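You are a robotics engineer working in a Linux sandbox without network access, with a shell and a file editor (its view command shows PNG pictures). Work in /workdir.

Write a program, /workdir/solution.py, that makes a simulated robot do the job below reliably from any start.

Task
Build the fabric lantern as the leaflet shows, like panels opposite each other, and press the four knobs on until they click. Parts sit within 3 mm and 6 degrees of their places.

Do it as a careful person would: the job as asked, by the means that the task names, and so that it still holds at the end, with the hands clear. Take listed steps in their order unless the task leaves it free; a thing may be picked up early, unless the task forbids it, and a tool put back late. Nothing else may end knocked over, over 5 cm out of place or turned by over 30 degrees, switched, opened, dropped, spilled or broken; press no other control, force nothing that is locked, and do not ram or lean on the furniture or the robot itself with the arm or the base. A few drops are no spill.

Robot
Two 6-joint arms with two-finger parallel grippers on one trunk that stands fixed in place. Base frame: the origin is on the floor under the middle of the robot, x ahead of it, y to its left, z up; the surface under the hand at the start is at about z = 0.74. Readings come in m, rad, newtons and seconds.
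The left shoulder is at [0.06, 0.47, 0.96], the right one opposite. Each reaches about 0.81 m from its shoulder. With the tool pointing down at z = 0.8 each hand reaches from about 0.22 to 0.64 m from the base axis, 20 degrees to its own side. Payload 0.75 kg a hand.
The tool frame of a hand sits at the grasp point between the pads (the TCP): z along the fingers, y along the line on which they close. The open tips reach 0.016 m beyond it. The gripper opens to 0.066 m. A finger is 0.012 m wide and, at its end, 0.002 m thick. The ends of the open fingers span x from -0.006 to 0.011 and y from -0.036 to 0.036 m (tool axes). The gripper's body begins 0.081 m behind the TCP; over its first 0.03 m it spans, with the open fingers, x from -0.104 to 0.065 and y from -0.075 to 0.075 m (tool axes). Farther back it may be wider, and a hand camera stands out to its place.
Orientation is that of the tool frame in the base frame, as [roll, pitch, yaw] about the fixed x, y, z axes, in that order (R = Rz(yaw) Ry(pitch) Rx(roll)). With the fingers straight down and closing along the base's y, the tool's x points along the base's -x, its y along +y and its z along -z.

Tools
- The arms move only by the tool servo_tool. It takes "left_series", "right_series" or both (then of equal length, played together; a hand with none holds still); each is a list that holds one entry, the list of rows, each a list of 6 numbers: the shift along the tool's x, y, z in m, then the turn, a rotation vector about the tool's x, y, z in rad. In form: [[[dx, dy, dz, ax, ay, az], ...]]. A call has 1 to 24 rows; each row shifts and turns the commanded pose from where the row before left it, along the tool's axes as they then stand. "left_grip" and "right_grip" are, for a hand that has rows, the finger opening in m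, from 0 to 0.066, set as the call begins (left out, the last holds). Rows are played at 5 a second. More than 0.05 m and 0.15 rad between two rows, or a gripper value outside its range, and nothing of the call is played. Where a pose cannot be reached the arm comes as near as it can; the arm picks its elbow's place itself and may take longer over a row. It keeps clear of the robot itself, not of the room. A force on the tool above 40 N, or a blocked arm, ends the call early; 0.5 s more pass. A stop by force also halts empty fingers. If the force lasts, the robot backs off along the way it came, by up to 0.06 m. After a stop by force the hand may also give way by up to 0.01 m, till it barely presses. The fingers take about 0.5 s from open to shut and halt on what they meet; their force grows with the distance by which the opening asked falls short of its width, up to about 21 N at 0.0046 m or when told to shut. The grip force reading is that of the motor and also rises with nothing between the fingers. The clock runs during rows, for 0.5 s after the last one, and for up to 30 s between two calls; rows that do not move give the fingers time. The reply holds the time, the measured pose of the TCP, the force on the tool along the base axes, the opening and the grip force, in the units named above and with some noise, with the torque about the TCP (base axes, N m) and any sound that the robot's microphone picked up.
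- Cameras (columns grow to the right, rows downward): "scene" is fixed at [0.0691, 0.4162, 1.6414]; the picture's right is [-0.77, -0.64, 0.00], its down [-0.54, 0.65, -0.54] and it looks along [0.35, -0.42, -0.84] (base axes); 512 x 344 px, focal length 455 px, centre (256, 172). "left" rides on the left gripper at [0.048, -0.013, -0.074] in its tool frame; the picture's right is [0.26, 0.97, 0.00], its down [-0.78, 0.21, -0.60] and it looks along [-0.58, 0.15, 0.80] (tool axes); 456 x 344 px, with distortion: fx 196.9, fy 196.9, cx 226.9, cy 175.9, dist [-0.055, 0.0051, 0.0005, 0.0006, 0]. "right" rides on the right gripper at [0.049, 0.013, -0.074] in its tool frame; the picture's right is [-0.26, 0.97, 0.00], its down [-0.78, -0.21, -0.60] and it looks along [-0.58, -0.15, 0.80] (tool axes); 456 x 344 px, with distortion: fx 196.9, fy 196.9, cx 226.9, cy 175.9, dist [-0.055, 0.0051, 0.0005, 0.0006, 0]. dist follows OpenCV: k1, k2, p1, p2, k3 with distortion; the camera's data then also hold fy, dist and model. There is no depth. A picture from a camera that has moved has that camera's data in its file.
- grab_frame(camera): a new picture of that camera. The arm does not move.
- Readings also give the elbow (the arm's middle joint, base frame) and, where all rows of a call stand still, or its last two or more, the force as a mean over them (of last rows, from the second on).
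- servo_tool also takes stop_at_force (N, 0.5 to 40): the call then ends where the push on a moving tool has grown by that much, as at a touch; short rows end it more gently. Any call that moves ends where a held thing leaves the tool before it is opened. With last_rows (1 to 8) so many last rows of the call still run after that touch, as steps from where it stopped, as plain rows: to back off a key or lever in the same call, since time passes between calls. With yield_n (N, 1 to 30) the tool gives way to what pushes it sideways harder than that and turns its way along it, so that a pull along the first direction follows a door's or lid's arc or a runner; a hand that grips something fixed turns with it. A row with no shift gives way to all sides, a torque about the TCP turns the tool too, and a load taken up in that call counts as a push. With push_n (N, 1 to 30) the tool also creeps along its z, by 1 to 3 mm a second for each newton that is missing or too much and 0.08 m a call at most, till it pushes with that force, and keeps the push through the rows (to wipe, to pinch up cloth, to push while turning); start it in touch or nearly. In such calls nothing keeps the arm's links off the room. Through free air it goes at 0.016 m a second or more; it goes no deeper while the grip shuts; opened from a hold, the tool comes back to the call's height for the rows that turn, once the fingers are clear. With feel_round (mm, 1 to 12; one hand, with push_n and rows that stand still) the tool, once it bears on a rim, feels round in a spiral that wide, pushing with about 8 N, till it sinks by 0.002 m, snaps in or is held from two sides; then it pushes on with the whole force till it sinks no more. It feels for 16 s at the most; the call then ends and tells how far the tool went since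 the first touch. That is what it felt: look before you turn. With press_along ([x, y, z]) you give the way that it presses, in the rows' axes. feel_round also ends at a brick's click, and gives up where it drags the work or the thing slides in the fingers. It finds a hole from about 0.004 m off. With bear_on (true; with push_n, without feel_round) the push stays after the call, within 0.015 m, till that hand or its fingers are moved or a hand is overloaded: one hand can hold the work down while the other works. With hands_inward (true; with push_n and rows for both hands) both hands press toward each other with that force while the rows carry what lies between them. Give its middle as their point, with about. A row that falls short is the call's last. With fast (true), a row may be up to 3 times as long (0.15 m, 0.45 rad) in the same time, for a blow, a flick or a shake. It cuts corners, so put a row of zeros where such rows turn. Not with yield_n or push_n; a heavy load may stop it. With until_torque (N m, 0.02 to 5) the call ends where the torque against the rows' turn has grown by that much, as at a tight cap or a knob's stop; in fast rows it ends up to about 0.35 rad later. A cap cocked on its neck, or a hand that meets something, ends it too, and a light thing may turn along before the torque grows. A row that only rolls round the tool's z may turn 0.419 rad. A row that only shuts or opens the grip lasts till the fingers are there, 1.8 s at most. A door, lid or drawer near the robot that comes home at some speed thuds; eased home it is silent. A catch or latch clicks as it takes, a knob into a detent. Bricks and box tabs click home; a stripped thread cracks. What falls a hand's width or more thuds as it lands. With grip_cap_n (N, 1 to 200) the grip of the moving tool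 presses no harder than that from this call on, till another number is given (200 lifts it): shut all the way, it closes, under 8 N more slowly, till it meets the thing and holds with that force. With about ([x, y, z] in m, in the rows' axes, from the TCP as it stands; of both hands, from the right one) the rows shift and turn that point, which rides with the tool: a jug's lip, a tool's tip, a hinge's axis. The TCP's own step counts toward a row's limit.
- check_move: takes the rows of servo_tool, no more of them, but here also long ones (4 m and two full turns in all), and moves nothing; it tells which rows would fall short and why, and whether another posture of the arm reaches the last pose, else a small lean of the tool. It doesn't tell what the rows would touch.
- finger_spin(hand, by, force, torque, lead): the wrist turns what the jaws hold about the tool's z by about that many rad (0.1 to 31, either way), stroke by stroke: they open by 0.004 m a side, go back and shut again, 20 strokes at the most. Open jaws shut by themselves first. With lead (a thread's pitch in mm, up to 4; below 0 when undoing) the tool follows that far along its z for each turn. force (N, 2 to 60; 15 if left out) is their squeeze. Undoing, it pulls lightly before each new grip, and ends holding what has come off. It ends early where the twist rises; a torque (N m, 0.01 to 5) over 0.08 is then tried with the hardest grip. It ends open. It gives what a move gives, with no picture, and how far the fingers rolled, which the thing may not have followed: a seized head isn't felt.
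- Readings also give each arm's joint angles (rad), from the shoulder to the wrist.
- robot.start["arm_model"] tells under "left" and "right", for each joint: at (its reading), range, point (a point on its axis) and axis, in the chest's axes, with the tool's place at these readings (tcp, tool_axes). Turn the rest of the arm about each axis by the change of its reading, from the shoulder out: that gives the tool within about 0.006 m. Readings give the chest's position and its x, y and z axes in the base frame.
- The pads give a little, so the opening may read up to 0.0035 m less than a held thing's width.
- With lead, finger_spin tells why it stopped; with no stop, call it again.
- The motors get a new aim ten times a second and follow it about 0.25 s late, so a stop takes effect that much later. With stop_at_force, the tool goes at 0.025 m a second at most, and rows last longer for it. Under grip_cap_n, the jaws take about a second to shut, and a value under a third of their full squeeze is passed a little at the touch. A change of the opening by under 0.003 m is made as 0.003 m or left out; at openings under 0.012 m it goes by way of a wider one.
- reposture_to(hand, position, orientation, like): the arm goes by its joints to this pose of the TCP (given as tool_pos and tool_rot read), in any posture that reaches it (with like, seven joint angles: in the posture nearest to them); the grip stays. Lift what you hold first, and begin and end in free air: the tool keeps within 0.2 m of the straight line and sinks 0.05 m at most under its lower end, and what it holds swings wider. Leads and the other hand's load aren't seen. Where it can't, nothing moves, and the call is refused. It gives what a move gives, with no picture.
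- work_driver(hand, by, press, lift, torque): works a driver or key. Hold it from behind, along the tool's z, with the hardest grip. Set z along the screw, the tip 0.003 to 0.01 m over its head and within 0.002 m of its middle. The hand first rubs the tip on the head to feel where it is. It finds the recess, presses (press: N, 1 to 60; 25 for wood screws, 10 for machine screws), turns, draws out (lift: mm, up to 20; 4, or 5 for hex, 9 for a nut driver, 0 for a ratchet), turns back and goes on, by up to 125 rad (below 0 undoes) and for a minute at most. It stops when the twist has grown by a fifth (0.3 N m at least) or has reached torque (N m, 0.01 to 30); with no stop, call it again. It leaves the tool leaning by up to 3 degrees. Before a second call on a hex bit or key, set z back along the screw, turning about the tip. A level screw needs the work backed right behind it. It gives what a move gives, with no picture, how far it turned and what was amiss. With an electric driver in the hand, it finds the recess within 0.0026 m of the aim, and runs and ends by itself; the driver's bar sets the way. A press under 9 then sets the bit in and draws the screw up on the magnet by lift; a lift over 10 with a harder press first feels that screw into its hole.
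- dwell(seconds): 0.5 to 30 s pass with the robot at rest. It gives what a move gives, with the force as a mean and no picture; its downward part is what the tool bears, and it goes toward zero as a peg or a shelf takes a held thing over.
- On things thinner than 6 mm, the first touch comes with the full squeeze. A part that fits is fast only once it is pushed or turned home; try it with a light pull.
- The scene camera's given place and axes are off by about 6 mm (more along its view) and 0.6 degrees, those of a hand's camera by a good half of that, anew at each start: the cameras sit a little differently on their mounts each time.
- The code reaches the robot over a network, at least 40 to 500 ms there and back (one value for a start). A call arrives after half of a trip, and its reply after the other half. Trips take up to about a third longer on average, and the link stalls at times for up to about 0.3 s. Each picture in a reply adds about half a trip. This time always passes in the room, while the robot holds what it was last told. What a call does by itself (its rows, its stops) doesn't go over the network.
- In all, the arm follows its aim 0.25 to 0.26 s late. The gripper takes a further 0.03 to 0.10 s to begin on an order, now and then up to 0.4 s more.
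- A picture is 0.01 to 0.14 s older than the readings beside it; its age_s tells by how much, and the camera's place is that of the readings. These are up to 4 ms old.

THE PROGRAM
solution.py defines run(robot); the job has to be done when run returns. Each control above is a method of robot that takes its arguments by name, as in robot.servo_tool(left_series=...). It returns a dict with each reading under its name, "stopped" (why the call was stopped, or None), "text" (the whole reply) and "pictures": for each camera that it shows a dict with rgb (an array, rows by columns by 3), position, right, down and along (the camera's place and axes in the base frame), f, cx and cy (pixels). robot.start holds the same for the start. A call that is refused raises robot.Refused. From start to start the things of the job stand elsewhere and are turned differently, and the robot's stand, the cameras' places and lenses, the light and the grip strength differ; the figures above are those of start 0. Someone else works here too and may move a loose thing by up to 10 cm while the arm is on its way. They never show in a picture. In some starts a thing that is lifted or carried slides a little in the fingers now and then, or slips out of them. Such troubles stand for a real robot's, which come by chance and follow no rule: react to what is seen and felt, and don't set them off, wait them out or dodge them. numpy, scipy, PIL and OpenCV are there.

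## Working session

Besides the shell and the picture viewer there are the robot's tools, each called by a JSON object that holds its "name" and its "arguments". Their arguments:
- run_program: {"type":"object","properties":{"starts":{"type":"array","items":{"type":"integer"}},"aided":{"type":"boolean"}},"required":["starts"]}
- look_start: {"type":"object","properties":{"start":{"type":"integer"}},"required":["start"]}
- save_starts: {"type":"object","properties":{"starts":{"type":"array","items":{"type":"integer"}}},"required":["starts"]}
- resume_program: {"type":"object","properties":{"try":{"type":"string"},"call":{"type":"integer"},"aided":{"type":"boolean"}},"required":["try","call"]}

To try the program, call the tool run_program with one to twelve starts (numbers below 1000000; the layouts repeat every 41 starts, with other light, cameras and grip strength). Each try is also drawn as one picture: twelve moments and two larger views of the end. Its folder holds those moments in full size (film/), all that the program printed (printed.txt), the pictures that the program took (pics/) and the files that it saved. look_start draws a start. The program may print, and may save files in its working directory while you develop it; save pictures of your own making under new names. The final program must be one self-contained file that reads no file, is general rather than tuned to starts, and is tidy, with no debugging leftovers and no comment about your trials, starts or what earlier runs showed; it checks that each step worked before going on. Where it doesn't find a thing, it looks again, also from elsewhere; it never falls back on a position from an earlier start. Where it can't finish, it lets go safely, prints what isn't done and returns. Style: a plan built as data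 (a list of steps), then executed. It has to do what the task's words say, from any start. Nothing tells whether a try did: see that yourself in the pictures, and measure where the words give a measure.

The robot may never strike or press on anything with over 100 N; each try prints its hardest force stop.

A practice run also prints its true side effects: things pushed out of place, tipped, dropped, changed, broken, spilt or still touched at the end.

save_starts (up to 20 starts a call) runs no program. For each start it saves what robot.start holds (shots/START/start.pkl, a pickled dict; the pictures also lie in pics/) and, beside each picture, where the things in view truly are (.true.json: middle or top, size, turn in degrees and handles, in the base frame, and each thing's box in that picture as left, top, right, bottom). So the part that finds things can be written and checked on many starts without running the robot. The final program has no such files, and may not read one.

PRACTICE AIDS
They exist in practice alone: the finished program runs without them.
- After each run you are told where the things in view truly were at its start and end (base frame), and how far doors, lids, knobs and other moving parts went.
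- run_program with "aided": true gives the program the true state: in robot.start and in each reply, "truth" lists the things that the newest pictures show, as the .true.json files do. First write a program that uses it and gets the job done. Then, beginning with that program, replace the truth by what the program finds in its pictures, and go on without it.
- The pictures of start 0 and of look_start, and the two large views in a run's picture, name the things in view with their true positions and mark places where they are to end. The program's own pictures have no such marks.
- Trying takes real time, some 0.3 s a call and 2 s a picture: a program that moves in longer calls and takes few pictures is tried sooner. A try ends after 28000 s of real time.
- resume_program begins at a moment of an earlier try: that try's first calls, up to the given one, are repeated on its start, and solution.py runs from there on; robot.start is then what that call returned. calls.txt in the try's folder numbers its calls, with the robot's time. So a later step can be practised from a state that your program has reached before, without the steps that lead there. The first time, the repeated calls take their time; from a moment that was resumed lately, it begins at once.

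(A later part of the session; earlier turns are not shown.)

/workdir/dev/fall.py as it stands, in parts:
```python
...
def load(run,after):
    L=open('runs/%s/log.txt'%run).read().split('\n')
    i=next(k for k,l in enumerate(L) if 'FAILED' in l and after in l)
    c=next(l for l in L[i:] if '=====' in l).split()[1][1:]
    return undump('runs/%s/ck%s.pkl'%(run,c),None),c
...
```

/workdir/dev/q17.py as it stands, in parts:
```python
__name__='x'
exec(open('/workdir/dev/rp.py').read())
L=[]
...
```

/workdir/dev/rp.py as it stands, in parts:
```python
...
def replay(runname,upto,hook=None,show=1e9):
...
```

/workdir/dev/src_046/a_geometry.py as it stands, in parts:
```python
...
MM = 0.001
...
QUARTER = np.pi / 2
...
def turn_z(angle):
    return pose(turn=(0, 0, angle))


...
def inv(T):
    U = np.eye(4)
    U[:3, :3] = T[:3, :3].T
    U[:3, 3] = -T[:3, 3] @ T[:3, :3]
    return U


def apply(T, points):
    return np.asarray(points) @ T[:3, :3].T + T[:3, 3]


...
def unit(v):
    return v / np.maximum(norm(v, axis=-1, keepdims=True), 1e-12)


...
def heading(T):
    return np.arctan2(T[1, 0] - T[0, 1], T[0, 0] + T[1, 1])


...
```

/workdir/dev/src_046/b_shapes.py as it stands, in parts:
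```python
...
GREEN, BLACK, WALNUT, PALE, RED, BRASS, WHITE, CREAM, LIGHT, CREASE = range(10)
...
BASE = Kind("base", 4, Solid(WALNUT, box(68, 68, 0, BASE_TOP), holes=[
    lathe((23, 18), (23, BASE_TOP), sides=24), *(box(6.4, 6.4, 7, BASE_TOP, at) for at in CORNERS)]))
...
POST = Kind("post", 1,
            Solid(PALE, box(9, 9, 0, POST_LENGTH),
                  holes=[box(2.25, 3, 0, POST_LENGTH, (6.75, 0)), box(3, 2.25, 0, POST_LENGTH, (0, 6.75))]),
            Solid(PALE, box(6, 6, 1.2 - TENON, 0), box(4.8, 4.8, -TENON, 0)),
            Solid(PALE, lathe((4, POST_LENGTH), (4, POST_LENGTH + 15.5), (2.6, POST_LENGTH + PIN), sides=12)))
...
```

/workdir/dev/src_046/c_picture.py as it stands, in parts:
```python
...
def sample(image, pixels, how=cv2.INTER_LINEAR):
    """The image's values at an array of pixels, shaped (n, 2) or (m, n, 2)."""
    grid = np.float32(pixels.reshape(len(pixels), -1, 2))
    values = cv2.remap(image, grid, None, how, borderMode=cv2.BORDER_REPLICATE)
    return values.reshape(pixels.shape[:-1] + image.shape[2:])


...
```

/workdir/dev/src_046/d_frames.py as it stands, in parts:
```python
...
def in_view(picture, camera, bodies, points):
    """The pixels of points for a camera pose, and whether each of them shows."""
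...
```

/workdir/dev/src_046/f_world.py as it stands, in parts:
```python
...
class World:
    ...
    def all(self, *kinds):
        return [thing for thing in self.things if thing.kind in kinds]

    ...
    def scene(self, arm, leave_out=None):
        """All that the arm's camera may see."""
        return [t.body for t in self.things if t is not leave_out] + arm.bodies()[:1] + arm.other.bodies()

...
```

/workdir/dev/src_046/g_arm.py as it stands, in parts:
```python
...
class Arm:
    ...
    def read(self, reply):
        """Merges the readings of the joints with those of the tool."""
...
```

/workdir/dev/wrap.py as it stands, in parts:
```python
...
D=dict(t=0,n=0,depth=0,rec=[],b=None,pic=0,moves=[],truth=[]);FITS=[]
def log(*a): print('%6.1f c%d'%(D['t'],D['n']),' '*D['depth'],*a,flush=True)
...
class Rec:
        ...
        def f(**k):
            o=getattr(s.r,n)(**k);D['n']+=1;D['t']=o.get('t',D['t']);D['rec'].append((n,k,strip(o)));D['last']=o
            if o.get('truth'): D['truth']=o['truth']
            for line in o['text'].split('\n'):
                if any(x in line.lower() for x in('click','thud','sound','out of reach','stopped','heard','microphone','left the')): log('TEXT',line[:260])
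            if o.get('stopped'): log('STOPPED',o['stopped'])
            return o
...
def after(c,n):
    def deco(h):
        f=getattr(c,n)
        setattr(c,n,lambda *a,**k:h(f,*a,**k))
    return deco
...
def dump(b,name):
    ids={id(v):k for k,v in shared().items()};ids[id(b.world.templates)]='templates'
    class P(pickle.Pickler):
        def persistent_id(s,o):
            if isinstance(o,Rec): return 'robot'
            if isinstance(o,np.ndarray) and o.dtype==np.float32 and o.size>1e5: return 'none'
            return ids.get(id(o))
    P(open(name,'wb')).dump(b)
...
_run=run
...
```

View /workdir/v/b.png

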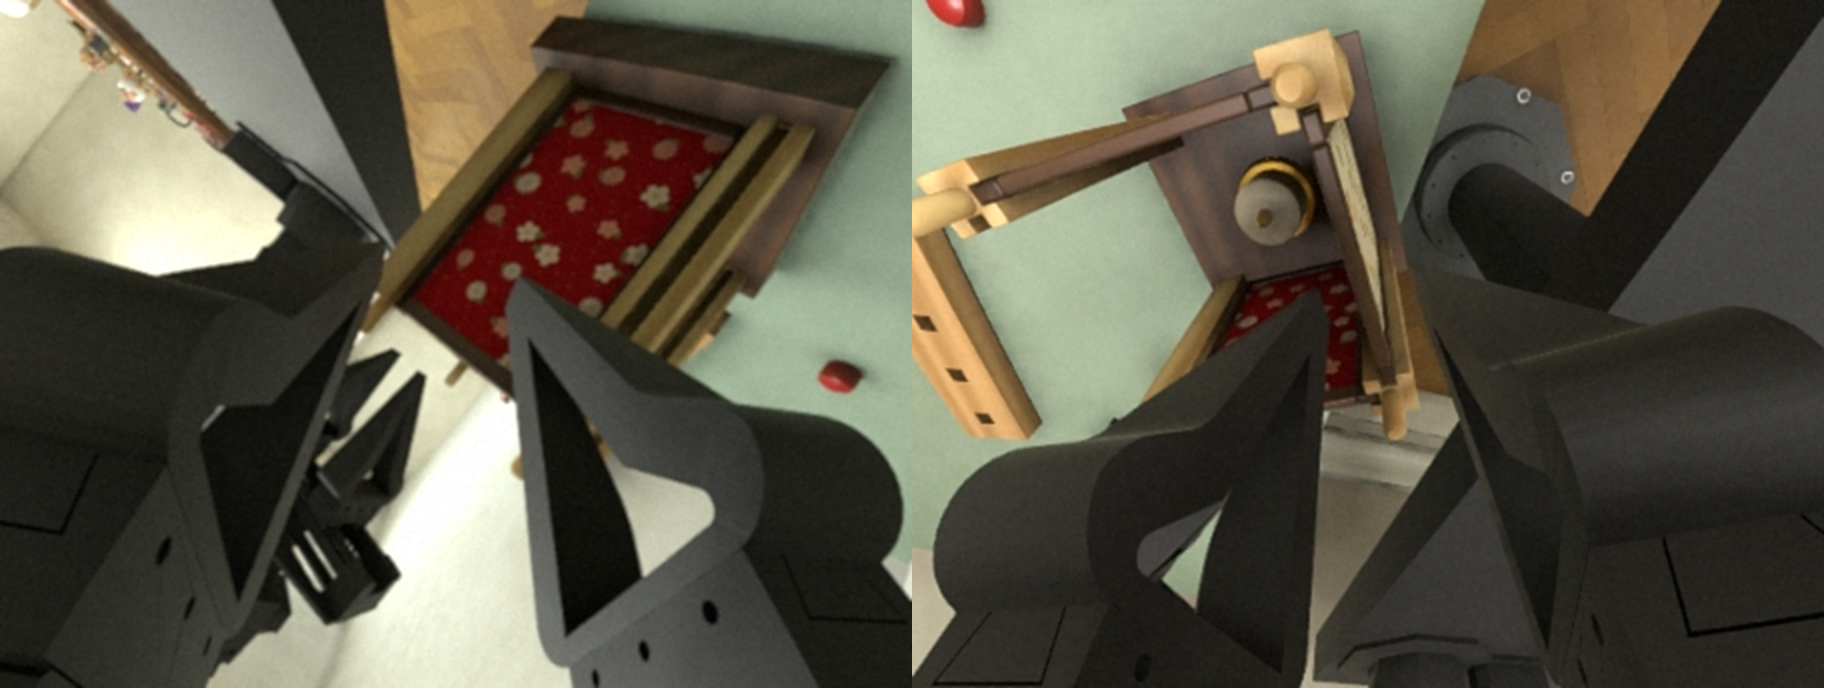

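```bash
cd /workdir; ls src; grep -n "def groove_clues" -B2 -A48 src/*.py | cut -d- -f3- ; cat src/e_*.py; cat dev/build.sh; ls dev; wc -l dev/*.py | tail -1
```

```text
a_geometry.py
b_shapes.py
c_picture.py
d_frames.py
e_finding.py
f_world.py
g_arm.py
h_planning.py
i_builder.py
j_plan.py


src/e_finding.py:87:def groove_clues(picture, camera, bodies, T):
    """For each side of a post: +1 where a dark groove shows, -1 where the side is plain, else 0."""
    strips = MM * np.array([[9.2, y, z] for z in range(15, 136, 8) for y in np.linspace(-6, 6, 9)])
    clues = np.zeros(4)
    for side in range(4):
        pixels, shows = in_view(picture, camera, bodies, apply(T @ turn_z(side * QUARTER), strips))
        pixels = pixels.reshape(-1, 9, 2)[shows.reshape(-1, 9).all(1)]
        if len(pixels) > 4:
            across = unit(pixels[-1, 4] - pixels[0, 4])[::-1] * [1, -1]
            if abs((pixels[:, -1] - pixels[:, 0]) @ across).mean() > 5.5:
                light = sample(picture.cues[LIGHT], pixels).mean(0)
                clues[side] = np.sign(min(light[:3].max(), light[6:].max()) - light[3:6].min() - 0.13)
    return clues


def mark_clue(picture, bodies):
    """Up to +1 where the first body's flame or dark hole shows as it should, down to -1 where it does not."""
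    kind, X = bodies[0]
    rings = lathe((1, 44), (1, 50)) if kind is CANDLE else lathe((2, -0.3), (7.5, -0.3))
    without_mark = Body(Kind(kind.name, 0, kind.solids[0]), X)
    pixels, shows = in_view(picture, np.eye(4), [without_mark, *bodies[1:]], apply(X, rings * MM))
    if kind is CANDLE:
        return np.mean(shows * (2 * sample(picture.cues[BRASS] + picture.cues[PALE], pixels) - 1))
    if kind is KNOB and shows.all() and cv2.contourArea(np.float32(pixels[16:])) > 50:
        hole, rim = sample(picture.rgb[..., 0], pixels).reshape(2, -1).mean(1)
        return np.clip((0.8 - hole / rim) / 0.2, -1, 1)
    return 0


def fabric_clue(picture, camera, bodies, T):
    """Up to +1 where a panel's fabric shows red, down to -1 where it shows cream."""
    spots = MM * np.array(list(itertools.product(range(-24, 25, 12), (-1, 1), range(30, 115, 14))))
    pixels, shows = in_view(picture, camera, bodies, apply(T, spots))
    if shows.sum() < 10 or cv2.contourArea(cv2.convexHull(np.float32(pixels[shows]))) < 150:
        return 0
    return (sample(picture.cues[RED], pixels[shows]) - sample(picture.cues[CREAM], pixels[shows])).mean()


# ---------------------------------------------------------------------------------------- finding things

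KIT = {TOP: 1, BASE: 1, POST_RACK: 1, PANEL_RACK: 1, CUP: 1, CANDLE: 1, KNOB: 4}
RIDERS = {POST_RACK: [Body(POST, pose((x * MM, 0, RACK_TOP * MM))) for x in (-78, -26, 26, 78)],
          PANEL_RACK: [Body(kind, pose((x * MM, 0, 6 * MM), (0, 0, QUARTER)))
                       for kind, x in zip(2 * PANELS, (-72, -24, 24, 72))]}
AREA = np.array([[0.17, -0.66], [0.70, 0.56]])
GRID = np.array([[(x, y, TABLE) for y in np.arange(*AREA[:, 1], 0.025)] for x in np.arange(*AREA[:, 0], 0.025)])
CELLS = GRID.reshape(-1, 3)
BRINK = np.array([[(x, y, TABLE) for y in np.arange(-0.25, 0.15, 0.025)] for x in np.arange(0.2, 0.34, 0.004)])


def resting(kind, turn):
    """The pose in which a kind rests when turned so, with the middle of its body above the origin."""
    centred = turn @ pose(-kind.solids[0].middle)
    return up(-apply(centred, kind.solids[0].corners)[:, 2].min()) @ centred


POSTURES = {kind: [resting(kind, turn_y(quarters * QUARTER)) for quarters in ways]
            for kind, ways in ((POST, [1]), (CANDLE, [0, 1]), (CUP, [0, 1, 2]), (KNOB, [0, 1, 2]))}


class Template:
    """A resting shape in rough: groups of points of one material each, and a ring of table around them."""

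    def __init__(self, kind, rest):
        self.kind, self.rest = kind, rest
        steps = np.linspace(-1, 1, 40) * (kind.radius + 0.012)
        spots = np.array(list(itertools.product(steps, steps, [0]))) + apply(rest, kind.middle) * [1, 1, 0]
        near, _, material, _, rough = cast([Body(kind, up(-50) @ rest)], spots - [0, 0, 50])
        inner = spots[near > 0] + np.outer(50 - 50 / near[near > 0], [0, 0, 1])
        groups = [(m, inner[material[near > 0] == m]) for m in set(material[(near > 0) & (~rough | is_lying(rest))])]
        for rider in {rider for rider, _ in RIDERS.get(kind, ())}:
            groups.append((rider.solids[-1].material, [T[:3, 3] + [0, 0, z * MM] for z in range(70, 130, 5)
                                                       for other, T in RIDERS[kind] if other is rider]))
        distance = cdist(spots[:, :2], inner[:, :2])
        ring = np.flatnonzero(abs(distance.min(1) - 0.006 - 0.04 * kind.radius) < 0.002 + 0.02 * kind.radius)
        ring = RANDOM.choice(ring, 24, replace=False)
        raised = spots[ring] + inner[distance[ring].argmin(1)] * [0, 0, 1]
        self.points = np.vstack([spots[ring], raised, *(RANDOM.choice(points, 24) for _, points in groups)])
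        self.materials = np.repeat([GREEN, GREEN, *(m for m, _ in groups)], 24)

    @staticmethod
    def placed(points, places):
        """Points of the shape when it lies at places, each given as x, y and yaw."""
        turned = (points[..., 0] + 1j * points[..., 1]) * np.exp(1j * places[..., 2])
        return np.stack(np.broadcast_arrays(turned.real + places[..., 0], turned.imag + places[..., 1],
                                            points[..., 2] + TABLE), -1)

    def score(self, picture, camera, free, area, places):
        pixels = picture.project(np.float32(apply(inv(camera), self.placed(self.points, places[:, None]))))
        cue, bare = picture.cue(self.materials, pixels), sample(picture.cues[GREEN], pixels)
        cue = np.where(self.materials == GREEN, cue, 0.1 + 0.7 * cue + 0.2 * (1 - bare))
        cue = np.where(picture.shows(pixels) & (sample(free, pixels) > 0), cue, 0.35).reshape(len(places), -1, 24)
        ring, groups = cue[:, :2].max(1).mean(1), cue[:, 2:].mean(2)
        inside = np.all((places[:, :2] > area[0]) & (places[:, :2] < area[1]), 1)
        return inside * ring**0.4 * groups.prod(1) ** (0.6 / groups.shape[1])

    def guesses(self, picture, camera, free, area, most):
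        """Poses in the area at which the shape covers free pixels of its colour, the best first."""
        material = self.kind.solids[0].material
        near_table = cv2.dilate(np.uint8(picture.cues[GREEN] > 0.6), np.ones((21, 21)))
        pixels = np.argwhere((picture.cues[material] > 0.6) & free & near_table)[:, ::-1]
        if len(pixels) < 12:
            return
        rays = picture.rays(RANDOM.choice(pixels, 2000)) @ camera[:3, :3].T
        places = np.outer(RANDOM.uniform(-np.pi, np.pi, 2000), [0, 0, 1])
        anchors = self.placed(RANDOM.choice(self.points[self.materials == material], 2000), places) - camera[:3, 3]
        places[:, :2] = (rays * (anchors[:, 2:] / np.minimum(rays[:, 2:], -1e-3)) - anchors)[:, :2]
        scores = self.score(picture, camera, free, area, places)
        for _ in range(most):
            if scores.max() < 0.4:
                return
            place = places[scores.argmax()]
            scores[norm((places - place)[:, :2], axis=1) < 0.025] = 0
            for width in (0.2, 0.15, 0.1, 0.06, 0.03):
                tries = place + width * RANDOM.normal(size=(100, 3)) * [self.kind.radius, self.kind.radius, 1]
                tries[0] = place
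                results = self.score(picture, camera, free, area, tries)
                place = tries[results > results.max() - 0.01].mean(0)
            if results.max() > 0.52:
                yield on_table(*place) @ self.rest


def groove_clues(picture, camera, bodies, T):
    """For each side of a post: +1 where a dark groove shows, -1 where the side is plain, else 0."""
    strips = MM * np.array([[9.2, y, z] for z in range(15, 136, 8) for y in np.linspace(-6, 6, 9)])
    clues = np.zeros(4)
    for side in range(4):
        pixels, shows = in_view(picture, camera, bodies, apply(T @ turn_z(side * QUARTER), strips))
        pixels = pixels.reshape(-1, 9, 2)[shows.reshape(-1, 9).all(1)]
        if len(pixels) > 4:
            across = unit(pixels[-1, 4] - pixels[0, 4])[::-1] * [1, -1]
            if abs((pixels[:, -1] - pixels[:, 0]) @ across).mean() > 5.5:
                light = sample(picture.cues[LIGHT], pixels).mean(0)
                clues[side] = np.sign(min(light[:3].max(), light[6:].max()) - light[3:6].min() - 0.13)
    return clues


def mark_clue(picture, bodies):
    """Up to +1 where the first body's flame or dark hole shows as it should, down to -1 where it does not."""
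    kind, X = bodies[0]
    rings = lathe((1, 44), (1, 50)) if kind is CANDLE else lathe((2, -0.3), (7.5, -0.3))
    without_mark = Body(Kind(kind.name, 0, kind.solids[0]), X)
    pixels, shows = in_view(picture, np.eye(4), [without_mark, *bodies[1:]], apply(X, rings * MM))
    if kind is CANDLE:
        return np.mean(shows * (2 * sample(picture.cues[BRASS] + picture.cues[PALE], pixels) - 1))
    if kind is KNOB and shows.all() and cv2.contourArea(np.float32(pixels[16:])) > 50:
        hole, rim = sample(picture.rgb[..., 0], pixels).reshape(2, -1).mean(1)
        return np.clip((0.8 - hole / rim) / 0.2, -1, 1)
    return 0


def fabric_clue(picture, camera, bodies, T):
    """Up to +1 where a panel's fabric shows red, down to -1 where it shows cream."""
    spots = MM * np.array(list(itertools.product(range(-24, 25, 12), (-1, 1), range(30, 115, 14))))
    pixels, shows = in_view(picture, camera, bodies, apply(T, spots))
    if shows.sum() < 10 or cv2.contourArea(cv2.convexHull(np.float32(pixels[shows]))) < 150:
        return 0
    return (sample(picture.cues[RED], pixels[shows]) - sample(picture.cues[CREAM], pixels[shows])).mean()
#!/bin/sh
# build.sh [final | python snippet to append]
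cd /workdir
if [ "$1" = final ]; then cat src/*.py | grep -v 'self.last = ' > solution.py; else { cat src/*.py; } | sed 's/Builder\.\([a-z_]*\)\([,)]\)/(lambda *a: Builder.\1(*a))\2/' > solution.py; cat dev/wrap.py >> solution.py; echo "$1" >> solution.py; fi
python -c "import solution" && wc -l solution.py
aim.py
aim2.py
aim3.py
aim4.py
att.py
bench.sh
bias.py
build.sh
cal1.pkl
cal1.py
cal2.py
cal3.py
collect.py
colour.py
crops.py
d1.py
d2.py
d3.py
d4.py
d5.py
d6.py
d7.py
dims.py
e1.py
e10.py
e11.py
e2.py
e3.py
e4.py
e5.py
e6.py
e7.py
e8.py
e9.py
ed.py
edges.pkl
ends.py
fall.py
fin.py
final_042.py
fing.pkl
fing.py
groove.py
ins.sh
k2.py
kin.py
kinsim.py
lag.py
lag2.py
ld.py
lg.sh
mont.py
moved.py
mv.py
ov.py
pecks.py
plot.py
post_test.py
q1.py
q10.py
q11.py
q12.py
q13.py
q14.py
q15.py
q16.py
q17.py
q18.py
q2.py
q3.py
q4.py
q5.py
q6.py
q7.py
q8.py
q9.py
res_drop.py
rg.py
rig1.py
rig2.py
rig3.py
rightmap.py
rp.py
s.sh
sheet.py
slide.py
src_027
src_029
src_030
src_032
src_033
src_038
src_039
src_046
sum.sh
t1.py
t2.py
t3.py
t4.py
tools.py
tr.py
truth.py
vis0.py
wrap.py
x20.py
  4140 total
```

```bash
cd /workdir; sed -n '/^class Thing/,$p' src/d_frames.py; cat dev/wrap.py; cat dev/rp.py; cat dev/groove.py | head -50
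```

```text
class Thing(Frame):
    def __init__(self, world, kind, parent, local, deviation):
        super().__init__(world, parent, local, deviation)
        self.kind, self.seen, self.sightings, self.misses = kind, -1, 0, 0
        self.clues, self.identified = np.zeros(4), kind not in (POST, *PANELS)
        self.seat, self.fallen, self.likeliest, self.posture_votes, self.close_looks = None, False, None, [], 0

    def tumble(self, T):
        """Admits that the thing may lie in any way; the likeliest is as in the pose T."""
        self.fallen, self.likeliest, self.posture_votes, self.close_looks = True, T, [], 0
        self.clues, self.identified = np.zeros(4), self.kind is not POST

    @property
    def posture_unknown(self):
        return self.fallen and len(self.posture_votes) < 3

    @property
    def doubtful(self):
        return self.sightings < 2 or self.misses >= 1 or self.posture_unknown or not self.identified

    @property
    def middle(self):
        return apply(self.pose, self.kind.middle)

    @property
    def body(self):
        return Body(self.kind, self.pose)

    @property
    def holder(self):
        return next((arm for arm in self.world.arms if arm.hand is self.parent), None)

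    def rename_sides(self, turn):
        """Turns the frame within the thing, which stays where it is, and so does what rides on it."""
        A, P = adjoint(inv(turn)), self.world.covariance
        self.local = self.local @ turn
        P[self.slot] = A @ P[self.slot]
        P[:, self.slot] = P[:, self.slot] @ A.T
        for rider in self.world.things:
            if rider.parent is self:
                rider.local = inv(turn) @ rider.local

    def play(self, shift, turn):
        """Deviations for a move within the support, and the pose in which they hold."""
        if self.holder:
            return np.repeat([shift * MM, turn], 3) * [1, 0.05, 1, 0.2, 2, 0.2], self.parent.pose @ GRIP_POINT
        if self.parent:
            return spread(shift, shift, turn, turn * (self.kind.folds > 0)), self.pose @ pose(self.kind.middle)
        return spread(shift, 0, 0, turn * (self.kind.folds > 0 or is_lying(self.pose))), pose(self.middle)


Outline = namedtuple("Outline", "points directions materials weights share")
Match = namedtuple("Match", "pose information quality colour count share surprise")


def cast(bodies, rays):
    """What rays from the origin meet first: its nearness, body, material, normal and roughness."""
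    count = len(rays)
    near, owner, material = np.zeros(count), np.full(count, -1), np.full(count, GREEN)
    normal, rough = np.zeros((count, 3)), np.zeros(count, bool)
    directions = unit(rays)
    for number, (kind, T) in enumerate(bodies):
        eye = inv(T)[:3, 3]
        for solid in kind.solids:
            middle = apply(T, solid.middle)
            tangent = middle @ middle - solid.radius**2
            some = np.flatnonzero(directions @ middle > (np.sqrt(tangent) if tangent > 0 else -1))
            if len(some):
                nearness, normals = solid.hit(eye, rays[some] @ T[:3, :3])
                first = nearness > near[some]
                some = some[first]
                near[some], normal[some] = nearness[first], normals[first] @ T[:3, :3].T
                owner[some], material[some], rough[some] = number, solid.material, solid.rough
    return near, owner, material, normal, rough


def in_view(picture, camera, bodies, points):
    """The pixels of points for a camera pose, and whether each of them shows."""
    back = inv(camera)
    points = apply(back, points)
    pixels = picture.project(points)
    shows = picture.shows(pixels, 8) & (points[:, 2] > 0.02)
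    shows[shows] = cast([Body(kind, back @ T) for kind, T in bodies], points[shows])[0] < 1.001
    return pixels, shows


def best_draw(score, slopes, start, widest, finest):
    """The draw from a standard normal distribution with the best score(draws, width), in ever narrower rounds.

    The slopes tell how far a draw moves the points of an outline; widths are such moves in pixels.
    """
    best, width = start[None], min(norm(slopes) / np.sqrt(len(slopes)) * 2, widest)
    for number in itertools.count():
        narrow = np.linalg.inv((4 if number else 0.5) * np.eye(6) + slopes.T @ slopes * 2 / len(slopes) / width**2)
        steps = RANDOM.normal(size=(250 if number else 600, 6)) @ np.linalg.cholesky(narrow).T
        draws = np.vstack([np.zeros(6), best, RANDOM.choice(best, len(steps)) + steps])
        width /= 2
        best = draws[np.argsort(-score(draws, width))[:10]]
        if width < finest:
            return best[0]


def edge_score(sure, slopes, start, draws, width):
    """The log odds of draws, from how sure an edge is at each of the STEPS across each point of an outline."""
    kernel = np.exp(-0.5 * ((STEPS[:, None] - STEPS) / max(width, 0.6)) ** 2)
    table = np.pad((sure**3 @ kernel**3) ** (1 / 3), ((0, 0), (1, 1)))
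    steps = (2 * ((draws - start) @ slopes.T - STEPS[0]) + 1.5).clip(0, len(STEPS) + 1).astype(int)
    return 2 * table[np.arange(len(table)), steps].sum(1) - 0.5 * (draws**2).sum(1)


def best_jump(score, draw, slopes, weights, misses, sure):
    """Improves a draw by jumps that bring one point onto an edge and move the others as little as can be."""
    ways = slopes @ np.linalg.inv(np.eye(6) + slopes.T * weights @ slopes)
    point, step = np.nonzero(sure > 0.5)
    ways, start = (ways / ((ways * slopes).sum(1, keepdims=True) + 1e-9))[point], draw
    for _ in range(4):
        draws = np.vstack([draw, draw + ways * (misses[point, step] - slopes[point] @ (draw - start))[:, None]])
        draw = draws[score(draws, 0.9).argmax()]
    return draw


class Matcher:
    """Fits one shape to a picture. All poses are in the camera's frame; others are the bodies around it."""

    def __init__(self, picture, kind, others, riders=()):
        self.picture, self.kind, self.others, self.riders = picture, kind, others, riders

    def bodies(self, X):
        return [Body(self.kind, X), *(Body(kind, X @ T) for kind, T in self.riders), *self.others]

    def place(self, X, points, directions):
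        """The pixels of edge points and the normals of the edges there."""
        pixels = self.picture.project(apply(X, points))
        along = unit(self.picture.project(apply(X, points + 1e-5 * directions)) - pixels)
        return pixels, along[:, ::-1] * [1, -1]

    def outline(self, X):
        """Points on those edges that should show; their material lies against the normal.

        The points of one edge share their errors, so they weigh the less the more they are.
        """
        eye = inv(X)[:3, 3]
        ends = np.vstack([solid.edges_from(eye) for solid in self.kind.solids if not solid.rough])
        sights = unit(ends - eye)
        length = norm(sights[:, 1] - sights[:, 0], axis=1) * self.picture.focal
        counts = np.where(length > 0.7, np.maximum(length / 3, 1), 0).astype(int)
        if not counts.any():
            return None
        shares = np.concatenate([(np.arange(n) + 0.5) / n for n in counts if n])
        starts, spans = np.repeat(ends[:, 0], counts, 0), np.repeat(ends[:, 1] - ends[:, 0], counts, 0)
        points, directions = starts + shares[:, None] * spans, unit(spans)
        unhidden = cast([Body(self.kind, X)], apply(X, points))[0] < 1.002
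        pixels, normals = self.place(X, points, directions)
        keep = unhidden & self.picture.shows(pixels) & (apply(X, points)[:, 2] > 0.02)
        if keep.sum() < 6:
            return None
        edge = np.repeat(range(len(counts)), counts)
        points, directions, pixels, normals, edge = (each[keep] for each in (points, directions, pixels, normals, edge))
        probes = np.vstack([pixels + k * normals for k in (-2, -0.5, 0.5, 2)])
        near, owner, material, facing, rough = (
            a.reshape(4, len(points), *a.shape[1:]) for a in cast(self.bodies(X), self.picture.rays(probes)))
        depth = apply(X, points)[:, 2]
        clear = ~((owner > 0) & (near * (depth - 0.008) > 1)).any(0)
        even = (material[0] == material[1]) & (material[2] == material[3]) & ~rough.any(0)
        border, lit = material[1] != material[2], facing.any(2)
        rim = ~border & (lit[1] != lit[2])
        bends = norm(np.diff(facing, axis=0), axis=2)
        crease = (bends[1] > 0.9) & (bends[0] + bends[2] < 0.9)
        flip = np.where(rim, lit[2], owner[1] != 0)
        materials = np.select([border & flip, border, rim], [material[2], material[1], LIGHT], CREASE)
        directions[flip] *= -1
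        keep = clear & even & (border | crease) & (owner[1:3] == 0).any(0)
        if keep.sum() < 6:
            return None
        weights = np.where(border, 1, 0.5) / (1 + np.bincount(edge, keep)[edge] / 8)
        return Outline(points[keep], directions[keep], materials[keep], weights[keep], clear.sum() / unhidden.sum())

    def slopes(self, X, points, normals):
        """How far each point moves along its normal, in pixels, for each twist of the shape."""
        moved = np.array([apply(X @ nudge(step), points) for step in np.vstack([np.zeros(6), 1e-6 * np.eye(6)])])
        pixels = self.picture.project(moved)
        return ((pixels[1:] - pixels[0]) * normals).sum(2).T * 1e6

    def search_by_colour(self, X, outline, root):
        """The draw that lays the outline on its material; root turns draws into twists."""
        some = RANDOM.permutation(len(outline.points))[:100]
        points, directions, materials, weights = (each[some] for each in outline[:4])
        normals, cue = self.place(X, points, directions)[1], functools.partial(self.picture.cue, materials)

        def score(draws, width):
            twists = draws @ root.T
            moved = points + twists[:, None, :3] + np.cross(twists[:, None, 3:], points)
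            pixels = self.picture.project(np.float32(apply(X, moved)))
            falls = [cue(pixels - k * normals) - cue(pixels + k * normals) for k in (1.5, np.clip(width / 2, 3, 8))]
            return np.clip(falls, -0.2, 0.8).mean(0) @ weights / weights.sum() - 0.004 * (draws**2).sum(1)
        return best_draw(score, self.slopes(X, points, normals) @ root, np.zeros(6), np.inf, 1)

    def fit(self, X, covariance, searches=1):
        """The best match near the pose X, or None where too little of the shape can be seen."""
        outline = self.outline(X)
        if outline is None:
            return None
        root, draws = np.linalg.cholesky(covariance + 1e-12 * np.eye(6)), [np.zeros(6)]
        if ((self.slopes(X, outline.points, self.place(X, *outline[:2])[1]) @ root) ** 2).sum(1).mean() > 2.5**2:
            draws = draws[:searches - 1] + [self.search_by_colour(X, outline, root) for _ in range(searches)]
        return max((self.refine(X, root, draw, outline) for draw in draws),
                   key=lambda match: 4 * outline.weights.sum() * match.quality - match.surprise)

    def refine(self, X, root, draw, outline):
        """The match that lays the outline on the edges near a draw."""
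        drawn_at = X
        for first in (True, False):
            start, Y = draw, X @ nudge(root @ draw)
            if abs(self.place(Y, *outline[:2])[0] - self.place(drawn_at, *outline[:2])[0]).max() > 2:
                outline, drawn_at = self.outline(Y) or outline, Y
            pixels, normals = self.place(Y, *outline[:2])
            offsets, sure, fall = self.picture.edges_across(pixels, normals, outline.materials)
            slopes = self.slopes(Y, outline.points, normals)
            J, noise = slopes @ root, np.hypot(0.4, 0.3 * MM * self.picture.focal / apply(Y, outline.points)[:, 2])
            score = functools.partial(edge_score, sure * outline.weights[:, None], J, start)
            if first:
                draw = best_draw(score, J, start, 3, 0.5)
            draw = best_jump(score, draw, J, outline.weights / noise**2, offsets - (J @ (draw - start))[:, None], sure)
            for scale in (2, 1.5, 1.2, 1.2):
                misses = (offsets - (J @ (draw - start))[:, None]) / noise[:, None]
                trust = sure / (1 + (misses / scale / 1.3) ** 2) ** 2
                best = np.arange(len(J)), trust.argmax(1)
                weight = outline.weights * trust[best] / noise**2
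                draw = np.linalg.solve(np.eye(6) + J.T * weight @ J, J.T @ (weight * (offsets[best] + J @ start)))
        found = outline.weights * (2 * sure[best]).clip(0, 1) * (abs(misses[best]) < 2) / outline.weights.sum()
        self.last = outline, found
        creases = np.average(outline.materials == CREASE, weights=outline.weights)
        colour = found[fall[best] > 0.15].sum() / (1.001 - creases)
        return Match(X @ nudge(root @ draw), slopes.T * weight @ slopes, found.sum(), colour,
                     outline.weights.sum(), outline.share, draw @ draw)

    def likeness(self, X):
        """How well the colours agree: within the outline, around it, and within it if the shape were gone."""
        pixels = self.picture.project(apply(X, self.kind.points))
        pixels = RANDOM.uniform(*np.clip([pixels.min(0) - 6, pixels.max(0) + 6], 0, self.picture.size - 1), (600, 2))
        rays = self.picture.rays(pixels)
        _, owner, material, _, rough = cast(self.bodies(X), rays)
        there, gone = self.picture.cue(material, pixels), self.picture.cue(cast(self.others, rays)[2], pixels)
        within = (owner == 0) & ~rough
        return [cues.sum() / max(len(cues), 1) for cues in (there[within], there[owner < 0], gone[within])]


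# ==== dev wrapper ====
import pickle,sys,time,os,traceback
np.set_printoptions(suppress=True,linewidth=220,precision=1)
D=dict(t=0,n=0,depth=0,rec=[],b=None,pic=0,moves=[],truth=[]);FITS=[]
def log(*a): print('%6.1f c%d'%(D['t'],D['n']),' '*D['depth'],*a,flush=True)
def strip(o): return {k:({h:{a:b for a,b in d.items() if a!='rgb'} for h,d in v.items()} if k=='pictures' and v else v) for k,v in o.items()}
class Rec:
    def __init__(s,robot): s.r=robot;s.start=robot.start;s.Refused=robot.Refused;D['rec'].append(('start',{},robot.start))
    def __getattr__(s,n):
        def f(**k):
            o=getattr(s.r,n)(**k);D['n']+=1;D['t']=o.get('t',D['t']);D['rec'].append((n,k,strip(o)));D['last']=o
            if o.get('truth'): D['truth']=o['truth']
            for line in o['text'].split('\n'):
                if any(x in line.lower() for x in('click','thud','sound','out of reach','stopped','heard','microphone','left the')): log('TEXT',line[:260])
            if o.get('stopped'): log('STOPPED',o['stopped'])
            return o
        return f
def short(x):
    if isinstance(x,Thing): return x.kind.name+str((x.middle*1e3).round())
    if isinstance(x,Carry): return '%s %s cost %.1f lean %.0f goal %s'%(short(x.thing),x.arm.name,x.cost,180-np.degrees(tilt(x.grasp)),(x.goal.pose[:3,3]*1e3).round())
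    if isinstance(x,(Arm,Kind)): return x.name
    if isinstance(x,Seat): return x.kind.name+str(x.local[:3,3]*1e3)
    if isinstance(x,(int,float,str,bool)): return str(x)
    return ''
def trace(c,*names):
    for n in names:
        if not hasattr(c,n): continue
        def mk(n,f,static):
            def g(*a,**k):
                log('>'+n,*[short(x) for x in a]);D['depth']+=1
                try: return f(*a,**k)
                finally: D['depth']-=1
            return staticmethod(g) if static else g
        setattr(c,n,mk(n,getattr(c,n),isinstance(c.__dict__[n],staticmethod)))
def after(c,n):
    def deco(h):
        f=getattr(c,n)
        setattr(c,n,lambda *a,**k:h(f,*a,**k))
    return deco
def offs():
    if 'ins' not in D: return ''
    th,base,local=D['ins'];return 'OFF %s'%(twist_of(inv(base.pose@local)@th.pose)*1e3)
@after(Builder,'__init__')
def _(f,s,*a): D['b']=s;f(s,*a)
@after(Builder,'insert')
def _(f,s,th,base,local,*a,**k): D['ins']=th,base,local;return f(s,th,base,local,*a,**k)
@after(Builder,'place')
def _(f,s,*a):
    try: return f(s,*a)
    finally: D.pop('ins',0)
@after(Matcher,'refine')
def _(f,s,*a):
    m=f(s,*a);s.all.append((m,s.last));return m
@after(Matcher,'fit')
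def _(f,s,*a,**k):
    s.all=[];m=f(s,*a,**k)
    if m: o,ok=next(l for x,l in s.all if x is m);FITS.append((s.kind,m,o,ok*o.weights.sum()/o.weights>.6,s.picture.project(apply(m.pose,o.points))))
    return m
def overlay(rgb,fits,s=2):
    im=cv2.resize((255*(rgb[...,::-1]/255.)**.75).astype('u1'),None,fx=s,fy=s,interpolation=cv2.INTER_CUBIC)
    for k,m,o,f,px in fits:
        for u,ok,mat in zip(px,f,o.materials):
            cv2.circle(im,tuple(int(round(x)) for x in((u+.5)*s-.5)),1,((255,255,0) if mat==LIGHT else (0,255,0)) if ok else (255,0,255),-1)
        cv2.putText(im,'%s %.2f'%(k.name[:3],m.quality),tuple(int(x) for x in px.mean(0)*s),0,.45,(0,255,255))
    return im
@after(World,'track')
def _(f,s,arm,p,th):
    n=len(FITS);f(s,arm,p,th)
    if FITS[n:]:
        best=max(FITS[n:],key=lambda x:x[1].quality);D['shown'].append(best)
        D['q'].append('%s%s%s:%s'%('*'*bool(th.holder),th.kind.name[:3] if 'rack' not in th.kind.name else 'RK','' if th.seen==s.looks else '!','/'.join('%.0f'%(100*x[1].quality) for x in FITS[n:])))
@after(World,'admit')
def _(f,s,*a):
    n=len(s.things);r=f(s,*a)
    if r: log('FOUND',short(s.things[n]),'tilt %.0f'%np.degrees(tilt(s.things[n].pose)));D['shown'].append(FITS[-1])
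    return r
@after(Arm,'see')
def _(f,s,d):
    FITS.clear();D['q']=[];D['shown']=[];f(s,d)
    log('look',s.name[0],offs(),' '.join(D['q']))
    if not D.get('quiet'): cv2.imwrite('o%04d%s.jpg'%(D['n'],s.name[0]),overlay(d['rgb'],D['shown']),[1,88])
@after(Builder,'look_at_load')
def _(f,s,*a):
    f(s,*a)
    if 'ins' in D: log('again',offs(),*D['q'][-2:])
@after(Arm,'send')
def _(f,s,rows,**k):
    q0=s.q
    try: f(s,rows,**k)
    finally:
        o=D['last'];log('move',s.name[0],len(rows),(s.hand.pose@GRIP_POINT)[:3,3]*1e3,'F',np.array(o[s.name+'_wrist_force']),'open %.1f'%(s.opening*1e3),offs() if s.held else '')
@after(Arm,'drive')
def _(f,s,corners,pace,learning,**k):
    st=([s.q]+list(corners))[-2];f(s,corners,pace,learning,**k)
    D['moves'].append((s.side,st,corners[-1],s.command,s.q,learning==0,pace,s.held and s.held.kind.name,D['n'],s.way,learning))
trace(Builder,'scan','examine','survey','seize','let_go','set_aside','put_back','carry_over','bring_base','clear_work_space','fit','insert','press','withdraw','post_watcher')
trace(Arm,'park','push','take_command','drop');trace(World,'forget')
def shared():
    S={k:v for k,v in globals().items() if isinstance(v,(Kind,type)) and getattr(v,'__module__',None)==Kind.__module__}
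    S.update({'seat %s %s'%(a.kind.name,(a.local.round(3)+0.).tolist()):a for st in ALL for a in st.arguments if isinstance(a,Seat)});return S
def dump(b,name):
    ids={id(v):k for k,v in shared().items()};ids[id(b.world.templates)]='templates'
    class P(pickle.Pickler):
        def persistent_id(s,o):
            if isinstance(o,Rec): return 'robot'
            if isinstance(o,np.ndarray) and o.dtype==np.float32 and o.size>1e5: return 'none'
            return ids.get(id(o))
    P(open(name,'wb')).dump(b)
def undump(name,robot):
    S=shared();S.update(robot=robot,none=None,templates=World().templates)
    class U(pickle.Unpickler):
        def persistent_load(s,k): return S[k]
    D['b']=U(open(name,'rb')).load();return D['b']
ALL=list(PLAN);_co=carry_out
def carry_out(b,step):
    log('=====',step.text);dump(b,'ck%d.pkl'%D['n']);return _co(b,step)
def resume(runname,call,first,last=None):
    i=lambda t:next(k for k,s in enumerate(ALL) if t in s.text)
    PLAN[:]=ALL[i(first):i(last)+1]+ALL[-1:] if last else ALL[i(first):]
    def init(s,r): s.__dict__=undump('/workdir/runs/%s/ck%d.pkl'%(runname,call),r).__dict__;D['b']=s;D['n']=call
    Builder.__init__=init
_run=run
def run(robot):
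    out=sys.stdout;sys.stdout=open('log.txt','w');t=time.time()
    try: _run(Rec(robot))
    except Exception: traceback.print_exc(file=sys.stdout)
    finally:
        log('real %.0f cpu %.0f'%(time.time()-t,time.process_time()));pickle.dump((D['rec'],D['moves']),open('rec2.pkl','wb'));sys.stdout=out
LIMIT=[3000]
@after(Arm,'call')
def _(f,s,*a,**k):
    if D['t']>LIMIT[0]: raise RuntimeError('time cap')
    return f(s,*a,**k)
# replay of a recorded run through the current filter code:  rp.py RUN upto [show_from] ; keeps overlays in /tmp/rp/
import glob
for _f in sorted(glob.glob('/workdir/src/*.py')): exec(compile(open(_f).read(),_f,'exec'))
exec(open('/workdir/dev/wrap.py').read())
import re,json
NM={'lantern base':BASE,'brass candle cup':CUP,'battery candle':CANDLE,'grooved post':POST,'red lantern panel':RED_PANEL,'cream lantern panel':CREAM_PANEL,'lantern top frame':TOP,'red knob':KNOB,'post block':POST_RACK,'panel block':PANEL_RACK}
def true_of(th,T):
    c=[np.array(t['centre']) for t in T if NM.get(t['name']) is th.kind]
    c=min(c,key=lambda p:norm(p-th.middle)) if c else None
    return c if c is not None and norm(c-th.middle)<.035 else None
def replay(runname,upto,hook=None,show=1e9):
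    global log
    d='/workdir/runs/%s/'%runname;rec=pickle.load(open(d+'rec2.pkl','rb'))[0];os.makedirs('/tmp/rp/'+runname,exist_ok=True);os.chdir('/tmp/rp/'+runname)
    ev={}
    for l in open(d+'log.txt'):
        if m:=re.match(r' *\S+ c(\d+) +(>.*|=====.*)',l): ev.setdefault(int(m[1]),[]).append(m[2])
    pics={h:[p for p in sorted(glob.glob(d+'pics/*_%s.png'%h),key=lambda p:int(p.split('/')[-1].split('_')[0]))][1:] for h in('left','right')}
    log=lambda *a:D['n']>=show and print('c%d'%D['n'],*a)
    class R: start=rec[0][2]
    Arm.take_command=lambda a:None;D['n']=0;D['quiet']=1;D.pop('ins',0);b=Builder(R);w=b.world;A={a.name:a for a in b.arms};carry=None;seat=None;slide=2;done=None;last=None
    for n,(name,k,o) in enumerate(rec[:upto+1]):
        D['n']=n;D['quiet']=n<show
        if name=='grab_frame':
            a=A[k['camera']];p=dict(o['pictures'][a.name]);p['rgb']=cv2.imread(pics[a.name].pop(0))[...,::-1].copy()
            for x in b.arms:
                if x.held and last!='grab_frame':
                    Arm.look=lambda a:None;b.look_at_load(x,slide);slide=.1
                    if 'ins' in D: D['ins'][1].loosen(*D['ins'][1].play(.2,.002))
            if hook: hook(b,a,n,p,o,0)
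            a.see(p)
            if hook: hook(b,a,n,p,o,1)
        elif n:
            for a in b.arms:
                a.read(o);g=k.get(a.name+'_grip')
                if g==0 and carry and a.opening>.002:
                    th=carry;G=inv(th.pose)@a.hand.pose
                    b.take_hold(Carry(0,th,a,*[min((T for c,T in HANDLING[th.kind].grasps),key=lambda T:norm(twist_of(inv(T)@G)*[9,9,9,1,1,1]))]*2,None));slide=2
                elif g and a.held:
                    th=a.held
                    if 'ins' in D: th.attach(D['ins'][1],spread(1,1.5,.015,.02*(th.kind.folds>0)));done=D['ins'];done[1].loosen(*done[1].play(.5,.005));a.held=None
                    else: th.attach(None,spread(.1,.1,.001,0),on_table(*th.pose[:2,3],heading(th.pose)));a.held=None;th.loosen(*th.play(3,.04))
                if a.held and 'ins' in D and (inv(D['ins'][1].pose@D['ins'][2])@a.held.pose)[2,3]<(HANDLING[a.held.kind].entry+2)*MM: slide=1
        last=name
        for e in ev.get(n,[]):
            if e.startswith('====='):
                if done: done[0].attach(done[1],spread(.3,.15,.003,.025*(done[0].kind is POST)+.004),done[2]);done[0].seat=seat;done=None
                D.pop('ins',0);st=next(s for s in ALL if s.text==e[6:].strip());seat=st.arguments[0] if st.arguments else None
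                if 'the cup into' in e:
                    B=w.all(BASE)[0];B.rename_sides(turn_z(QUARTER*round((-1.17-heading(B.pose))/QUARTER)))
            if m:=re.match(r'>seize +([a-z ]+)\[(.*?)\]',e): carry=min([t for t in w.things if t.kind.name==m[1]],key=lambda t:norm(t.middle*1e3-np.array(m[2].split(),float)),default=None)
            if e.startswith('>insert'):
                th=next(a.held for a in b.arms if a.held);B=w.all(BASE)[0]
                D['ins']=th,B,min(turnings(th.kind,seat.local),key=lambda T:norm(twist_of(inv(B.pose@T)@th.pose)[3:]))
    return b
if __name__=='__main__':
    E={}
    def hook(b,a,n,p,o,post):
        h=[x.held for x in b.arms if x.held]
        if post and h and 'ins' in D:
            t,tb=true_of(h[0],o['truth']),true_of(D['ins'][1],o['truth'])
            q=[x for x in D['q'] if x[0]=='*']
            if t is not None and tb is not None: E.setdefault(h[0],[]).append((n,a.held is h[0],(h[0].middle-D['ins'][1].middle-t+tb)*1e3,q[0].split(':')[1]+'!'*('!' in q[0]) if q else '-'))
    t=time.time();b=replay(sys.argv[1],int(sys.argv[2]),hook,int(sys.argv[3]) if sys.argv[3:] else 1e9)
    for th,L in E.items():
        X=np.array([x[2] for x in L]);print(sys.argv[1][-7:],th.kind.name[:4],'c%d'%L[0][0],'n',len(L),'err',X[1:].mean(0),'max',abs(X[1:]).max(0),'own',*[x[3] for x in L if x[1]][:3],'watch',*[x[3] for x in L if not x[1]][:3])
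    print('%.0f s'%(time.time()-t))
exec(open('/workdir/dev/t1.py').read().split("if __name__")[0])
R=[]
for run in ['011_start2','011_start10','011_start19','011_start24']:
    w,out=replay(run,False)
    for o in out:
        p=Picture(o['data'],np.array([135,152,130]))
        for i,(k,X) in enumerate(o['bodies']):
            if k is POST and o['ok'][i]:
                for f in range(4):
                    F=X@turn_z(f*QUARTER);ys=np.arange(-6,6.1,1.5)
                    P=apply(F,np.array([[9.2,y,z] for z in range(15,136,8) for y in ys])*MM)
                    px=p.project(P);ok=(p.shows(px)&(cast(o['bodies'],P)[0]<1.0)).reshape(-1,len(ys)).all(1)
                    if ok.sum()<5: continue
                    e=inv(F)[:3,3];az=np.degrees(np.arctan2(e[1],e[0]-.009))
                    q=px.reshape(-1,len(ys),2)[ok];d=unit(q[-1,4]-q[0,4]);wd=abs((q[:,-1]-q[:,0])@[d[1],-d[0]]).mean()
                    L=sample(p.cues[LIGHT],q).mean(0)
                    R.append((f<2,az,wd,ok.sum(),*L))
R=np.array(R);np.save('/tmp/g.npy',R)
from plot import plot
L=R[:,4:];g=R[:,0]>0
c=(L[:,0]+L[:,1]+L[:,-1]+L[:,-2])/4-L[:,3:6].mean(1)
c2=np.minimum(L[:,:3].max(1),L[:,-3:].max(1))-L[:,3:6].min(1)
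c3=abs(L[:,2:7]-np.linspace(L[:,0],L[:,-1],9).T[:,2:7]).max(1)
m=R[:,2]>6
sheet([plot([(x[s&mm],y[s&mm]) for s in(g,~g)],t,line=False) for x,mm in((R[:,2],R[:,2]>0),(R[:,1],m)) for y,t in((c,'c'),(c2,'c2'),(c3,'c3'))],3,'/workdir/v/a.png')
```

```bash
cd /workdir; cat runs/046_start269/pics/436_left.json; for r in runs/03[5-9]* runs/04*; do if ls $r/ck*.pkl >/dev/null 2>&1; then echo -n "$(basename $r) "; fi; done; echo; nproc; df -h /workdir | tail -1; ls shots | tr '\n' ' '
```

```text
{"position": [0.3086, 0.1401, 0.9045], "right": [0.9091, -0.0, -0.4167], "down": [0.386, 0.3771, 0.842], "along": [0.157, -0.9262, 0.3427], "f": 196.9, "cx": 226.9, "cy": 175.9, "fy": 196.9, "dist": [-0.055, 0.0051, 0.0005, 0.0006, 0], "model": "radial", "age_s": 0.029}035_start31 035_start32 035_start34 035_start35 035_start36 035_start37 036_start32 036_start34 036_start36 036_start38 037_start36 038_start190 038_start191 038_start192 038_start195 038_start197 038_start198 038_start199 038_start200 038_start201 038_start202 038_start203 038_start204 040_start1005 040_start200 040_start205 040_start206 040_start207 040_start208 040_start209 040_start210 040_start211 040_start212 040_start213 040_start214 043_start227 043_start228 043_start233 043_start234 043_start236 043_start237 044_start236 045_start228 
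2
/dev/vda        252G   14G   68G  17% /
0 1 10 1001 1002 1003 1004 1005 1006 1007 1008 1009 1010 1011 1012 1013 1014 1015 1016 1017 1018 1019 1020 11 12 13 14 15 16 17 18 19 2 20 21 22 23 24 25 26 27 28 29 3 30 31 32 33 34 35 36 37 38 39 4 40 41 42 5 6 7 8 82 9 
```

```bash
cd /workdir; cat > dev/gr2.py <<'EOF'
exec(open('/workdir/dev/rp.py').read().split("if __name__")[0])
R=[]
def raw(picture,camera,bodies,T):
    strips = MM * np.array([[9.2, y, z] for z in range(15, 136, 8) for y in np.linspace(-6, 6, 9)])
    for side in range(4):
        F=T @ turn_z(side * QUARTER)
        pixels, shows = in_view(picture, camera, bodies, apply(F, strips))
        ok=shows.reshape(-1, 9).all(1)
        pixels = pixels.reshape(-1, 9, 2)[ok]
        if len(pixels) > 2:
            across = unit(pixels[-1, 4] - pixels[0, 4])[::-1] * [1, -1]
            wd=abs((pixels[:, -1] - pixels[:, 0]) @ across)
            if wd.mean()>3.5:
                yield dict(side=side,wd=wd,ok=ok,L=sample(picture.cues[LIGHT], pixels),pale=sample(picture.cues[POST.solids[-1].material], pixels),eye=(inv(F)@camera)[:3,3],px=pixels)
@after(Thing,'rename_sides')
def _(f,s,T):
    f(s,T);s.ren=getattr(s,'ren',0)+round(heading(T)/QUARTER)
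@after(World,'track')
def _(f,s,arm,p,th):
    was=th.identified;n=len(FITS);f(s,arm,p,th)
    if th.kind is POST and th.seen==s.looks and not th.posture_unknown:
        for r in raw(p,arm.camera.pose,s.scene(arm),th.pose):
            r.update(th=th,side=r['side']+getattr(th,'ren',0),n=D['n'],arm=arm.name,was=was,q=max(x[1].quality for x in FITS[n:]) if FITS[n:] else 0,
                 state='own' if th.holder is arm else 'watched' if th.holder else 'base' if th.parent and th.parent.kind is BASE else 'rack' if th.parent else 'table',sight=th.sightings);R.append(r)
run_=sys.argv[1]
upto=next(int(re.match(r' *\S+ c(\d+)',l)[1]) for l in open('/workdir/runs/%s/log.txt'%run_) if '===== slide red panel 1' in l)
t=time.time();b=replay(run_,upto)
ids={}
for r in R:
    th=r.pop('th');r['side']=(r['side']-getattr(th,'ren',0))%4;r['post']=ids.setdefault(th,len(ids));r['final']=th.parent is not None and th.parent.kind is BASE if hasattr(th.parent,'kind') else False;r['run']=run_
pickle.dump(R,open('/tmp/gr_%s.pkl'%run_,'wb'));print(run_,upto,len(R),len(ids),sum(r['final'] for r in R),'%.0f s'%(time.time()-t))
EOF
export OMP_NUM_THREADS=1 OPENBLAS_NUM_THREADS=1
for r in 043_start227 043_start233; do python dev/gr2.py $r 2>&1 | tail -4 & done; wait
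```

```text
    t=time.time();b=replay(run_,upto)
                    ~~~~~~^^^^^^^^^^^
  File "<string>", line 37, in replay
TypeError: Carry.__new__() missing 1 required positional argument: 'handling'
    t=time.time();b=replay(run_,upto)
                    ~~~~~~^^^^^^^^^^^
  File "<string>", line 37, in replay
TypeError: Carry.__new__() missing 1 required positional argument: 'handling'
```

```bash
cd /workdir; cat > dev/exact.py <<'EOF'
# exact replay of a dev run through its own program
import sys,glob,re,json
run_=sys.argv[1];RD='/workdir/runs/%s/'%run_
exec(compile(open(RD+'solution.py').read(),RD+'solution.py','exec'))
class Done(BaseException): pass
class Mock:
    class Refused(Exception): pass
    def __init__(s,upto):
        s.rec=pickle.load(open(RD+'rec2.pkl','rb'))[0];s.start=s.rec[0][2];s.n=0;s.upto=upto
        s.pics={h:sorted(glob.glob(RD+'pics/*_%s.png'%h),key=lambda p:int(p.split('/')[-1].split('_')[0]))[1:] for h in('left','right')}
    def __getattr__(s,name):
        def f(**k):
            s.n+=1
            if s.n>s.upto: raise Done
            nm,kk,o=s.rec[s.n];o=dict(o)
            if nm!=name or set(kk)!=set(k) or kk.get('camera')!=k.get('camera'): print('DIVERGED',s.n);raise Done
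            if name=='grab_frame':
                c=k['camera'];p=dict(o['pictures'][c]);s.file=s.pics[c].pop(0);p['rgb']=cv2.imread(s.file)[...,::-1].copy();o['pictures']={c:p}
            return o
        return f
def replay(upto):
    global log,dump
    log=lambda *a:None;dump=lambda *a:None;D['quiet']=1;D['mock']=Mock(upto);D['mock'].file=None
    try: _run(Rec(D['mock']))
    except Done: pass
    return D['b']
EOF
sed -i "s#^exec(open('/workdir/dev/rp.py').*#exec(open('/workdir/dev/exact.py').read())#; s/b=replay(run_,upto)/b=replay(upto)/; s/arm=arm.name,was=was/arm=arm.name,file=D['mock'].file,was=was/" dev/gr2.py
export OMP_NUM_THREADS=1 OPENBLAS_NUM_THREADS=1
for r in 043_start227 043_start233; do python dev/gr2.py $r 2>&1 | tail -4 & done; wait
```

```text
  File "/workdir/runs/043_start227/solution.py", line 2349, in _
    o=D['last'];log('move',s.name[0],len(rows),(s.hand.pose@GRIP_POINT)[:3,3]*1e3,'F',np.array(o[s.name+'_wrist_force']),'open %.1f'%(s.opening*1e3),offs() if s.held else '')
                                                                                               ~^^^^^^^^^^^^^^^^^^^^^^^
KeyError: 'right_wrist_force'
  File "/workdir/runs/043_start233/solution.py", line 2349, in _
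    o=D['last'];log('move',s.name[0],len(rows),(s.hand.pose@GRIP_POINT)[:3,3]*1e3,'F',np.array(o[s.name+'_wrist_force']),'open %.1f'%(s.opening*1e3),offs() if s.held else '')
                                                                                               ~^^^^^^^^^^^^^^^^^^^^^^^
KeyError: 'right_wrist_force'
```

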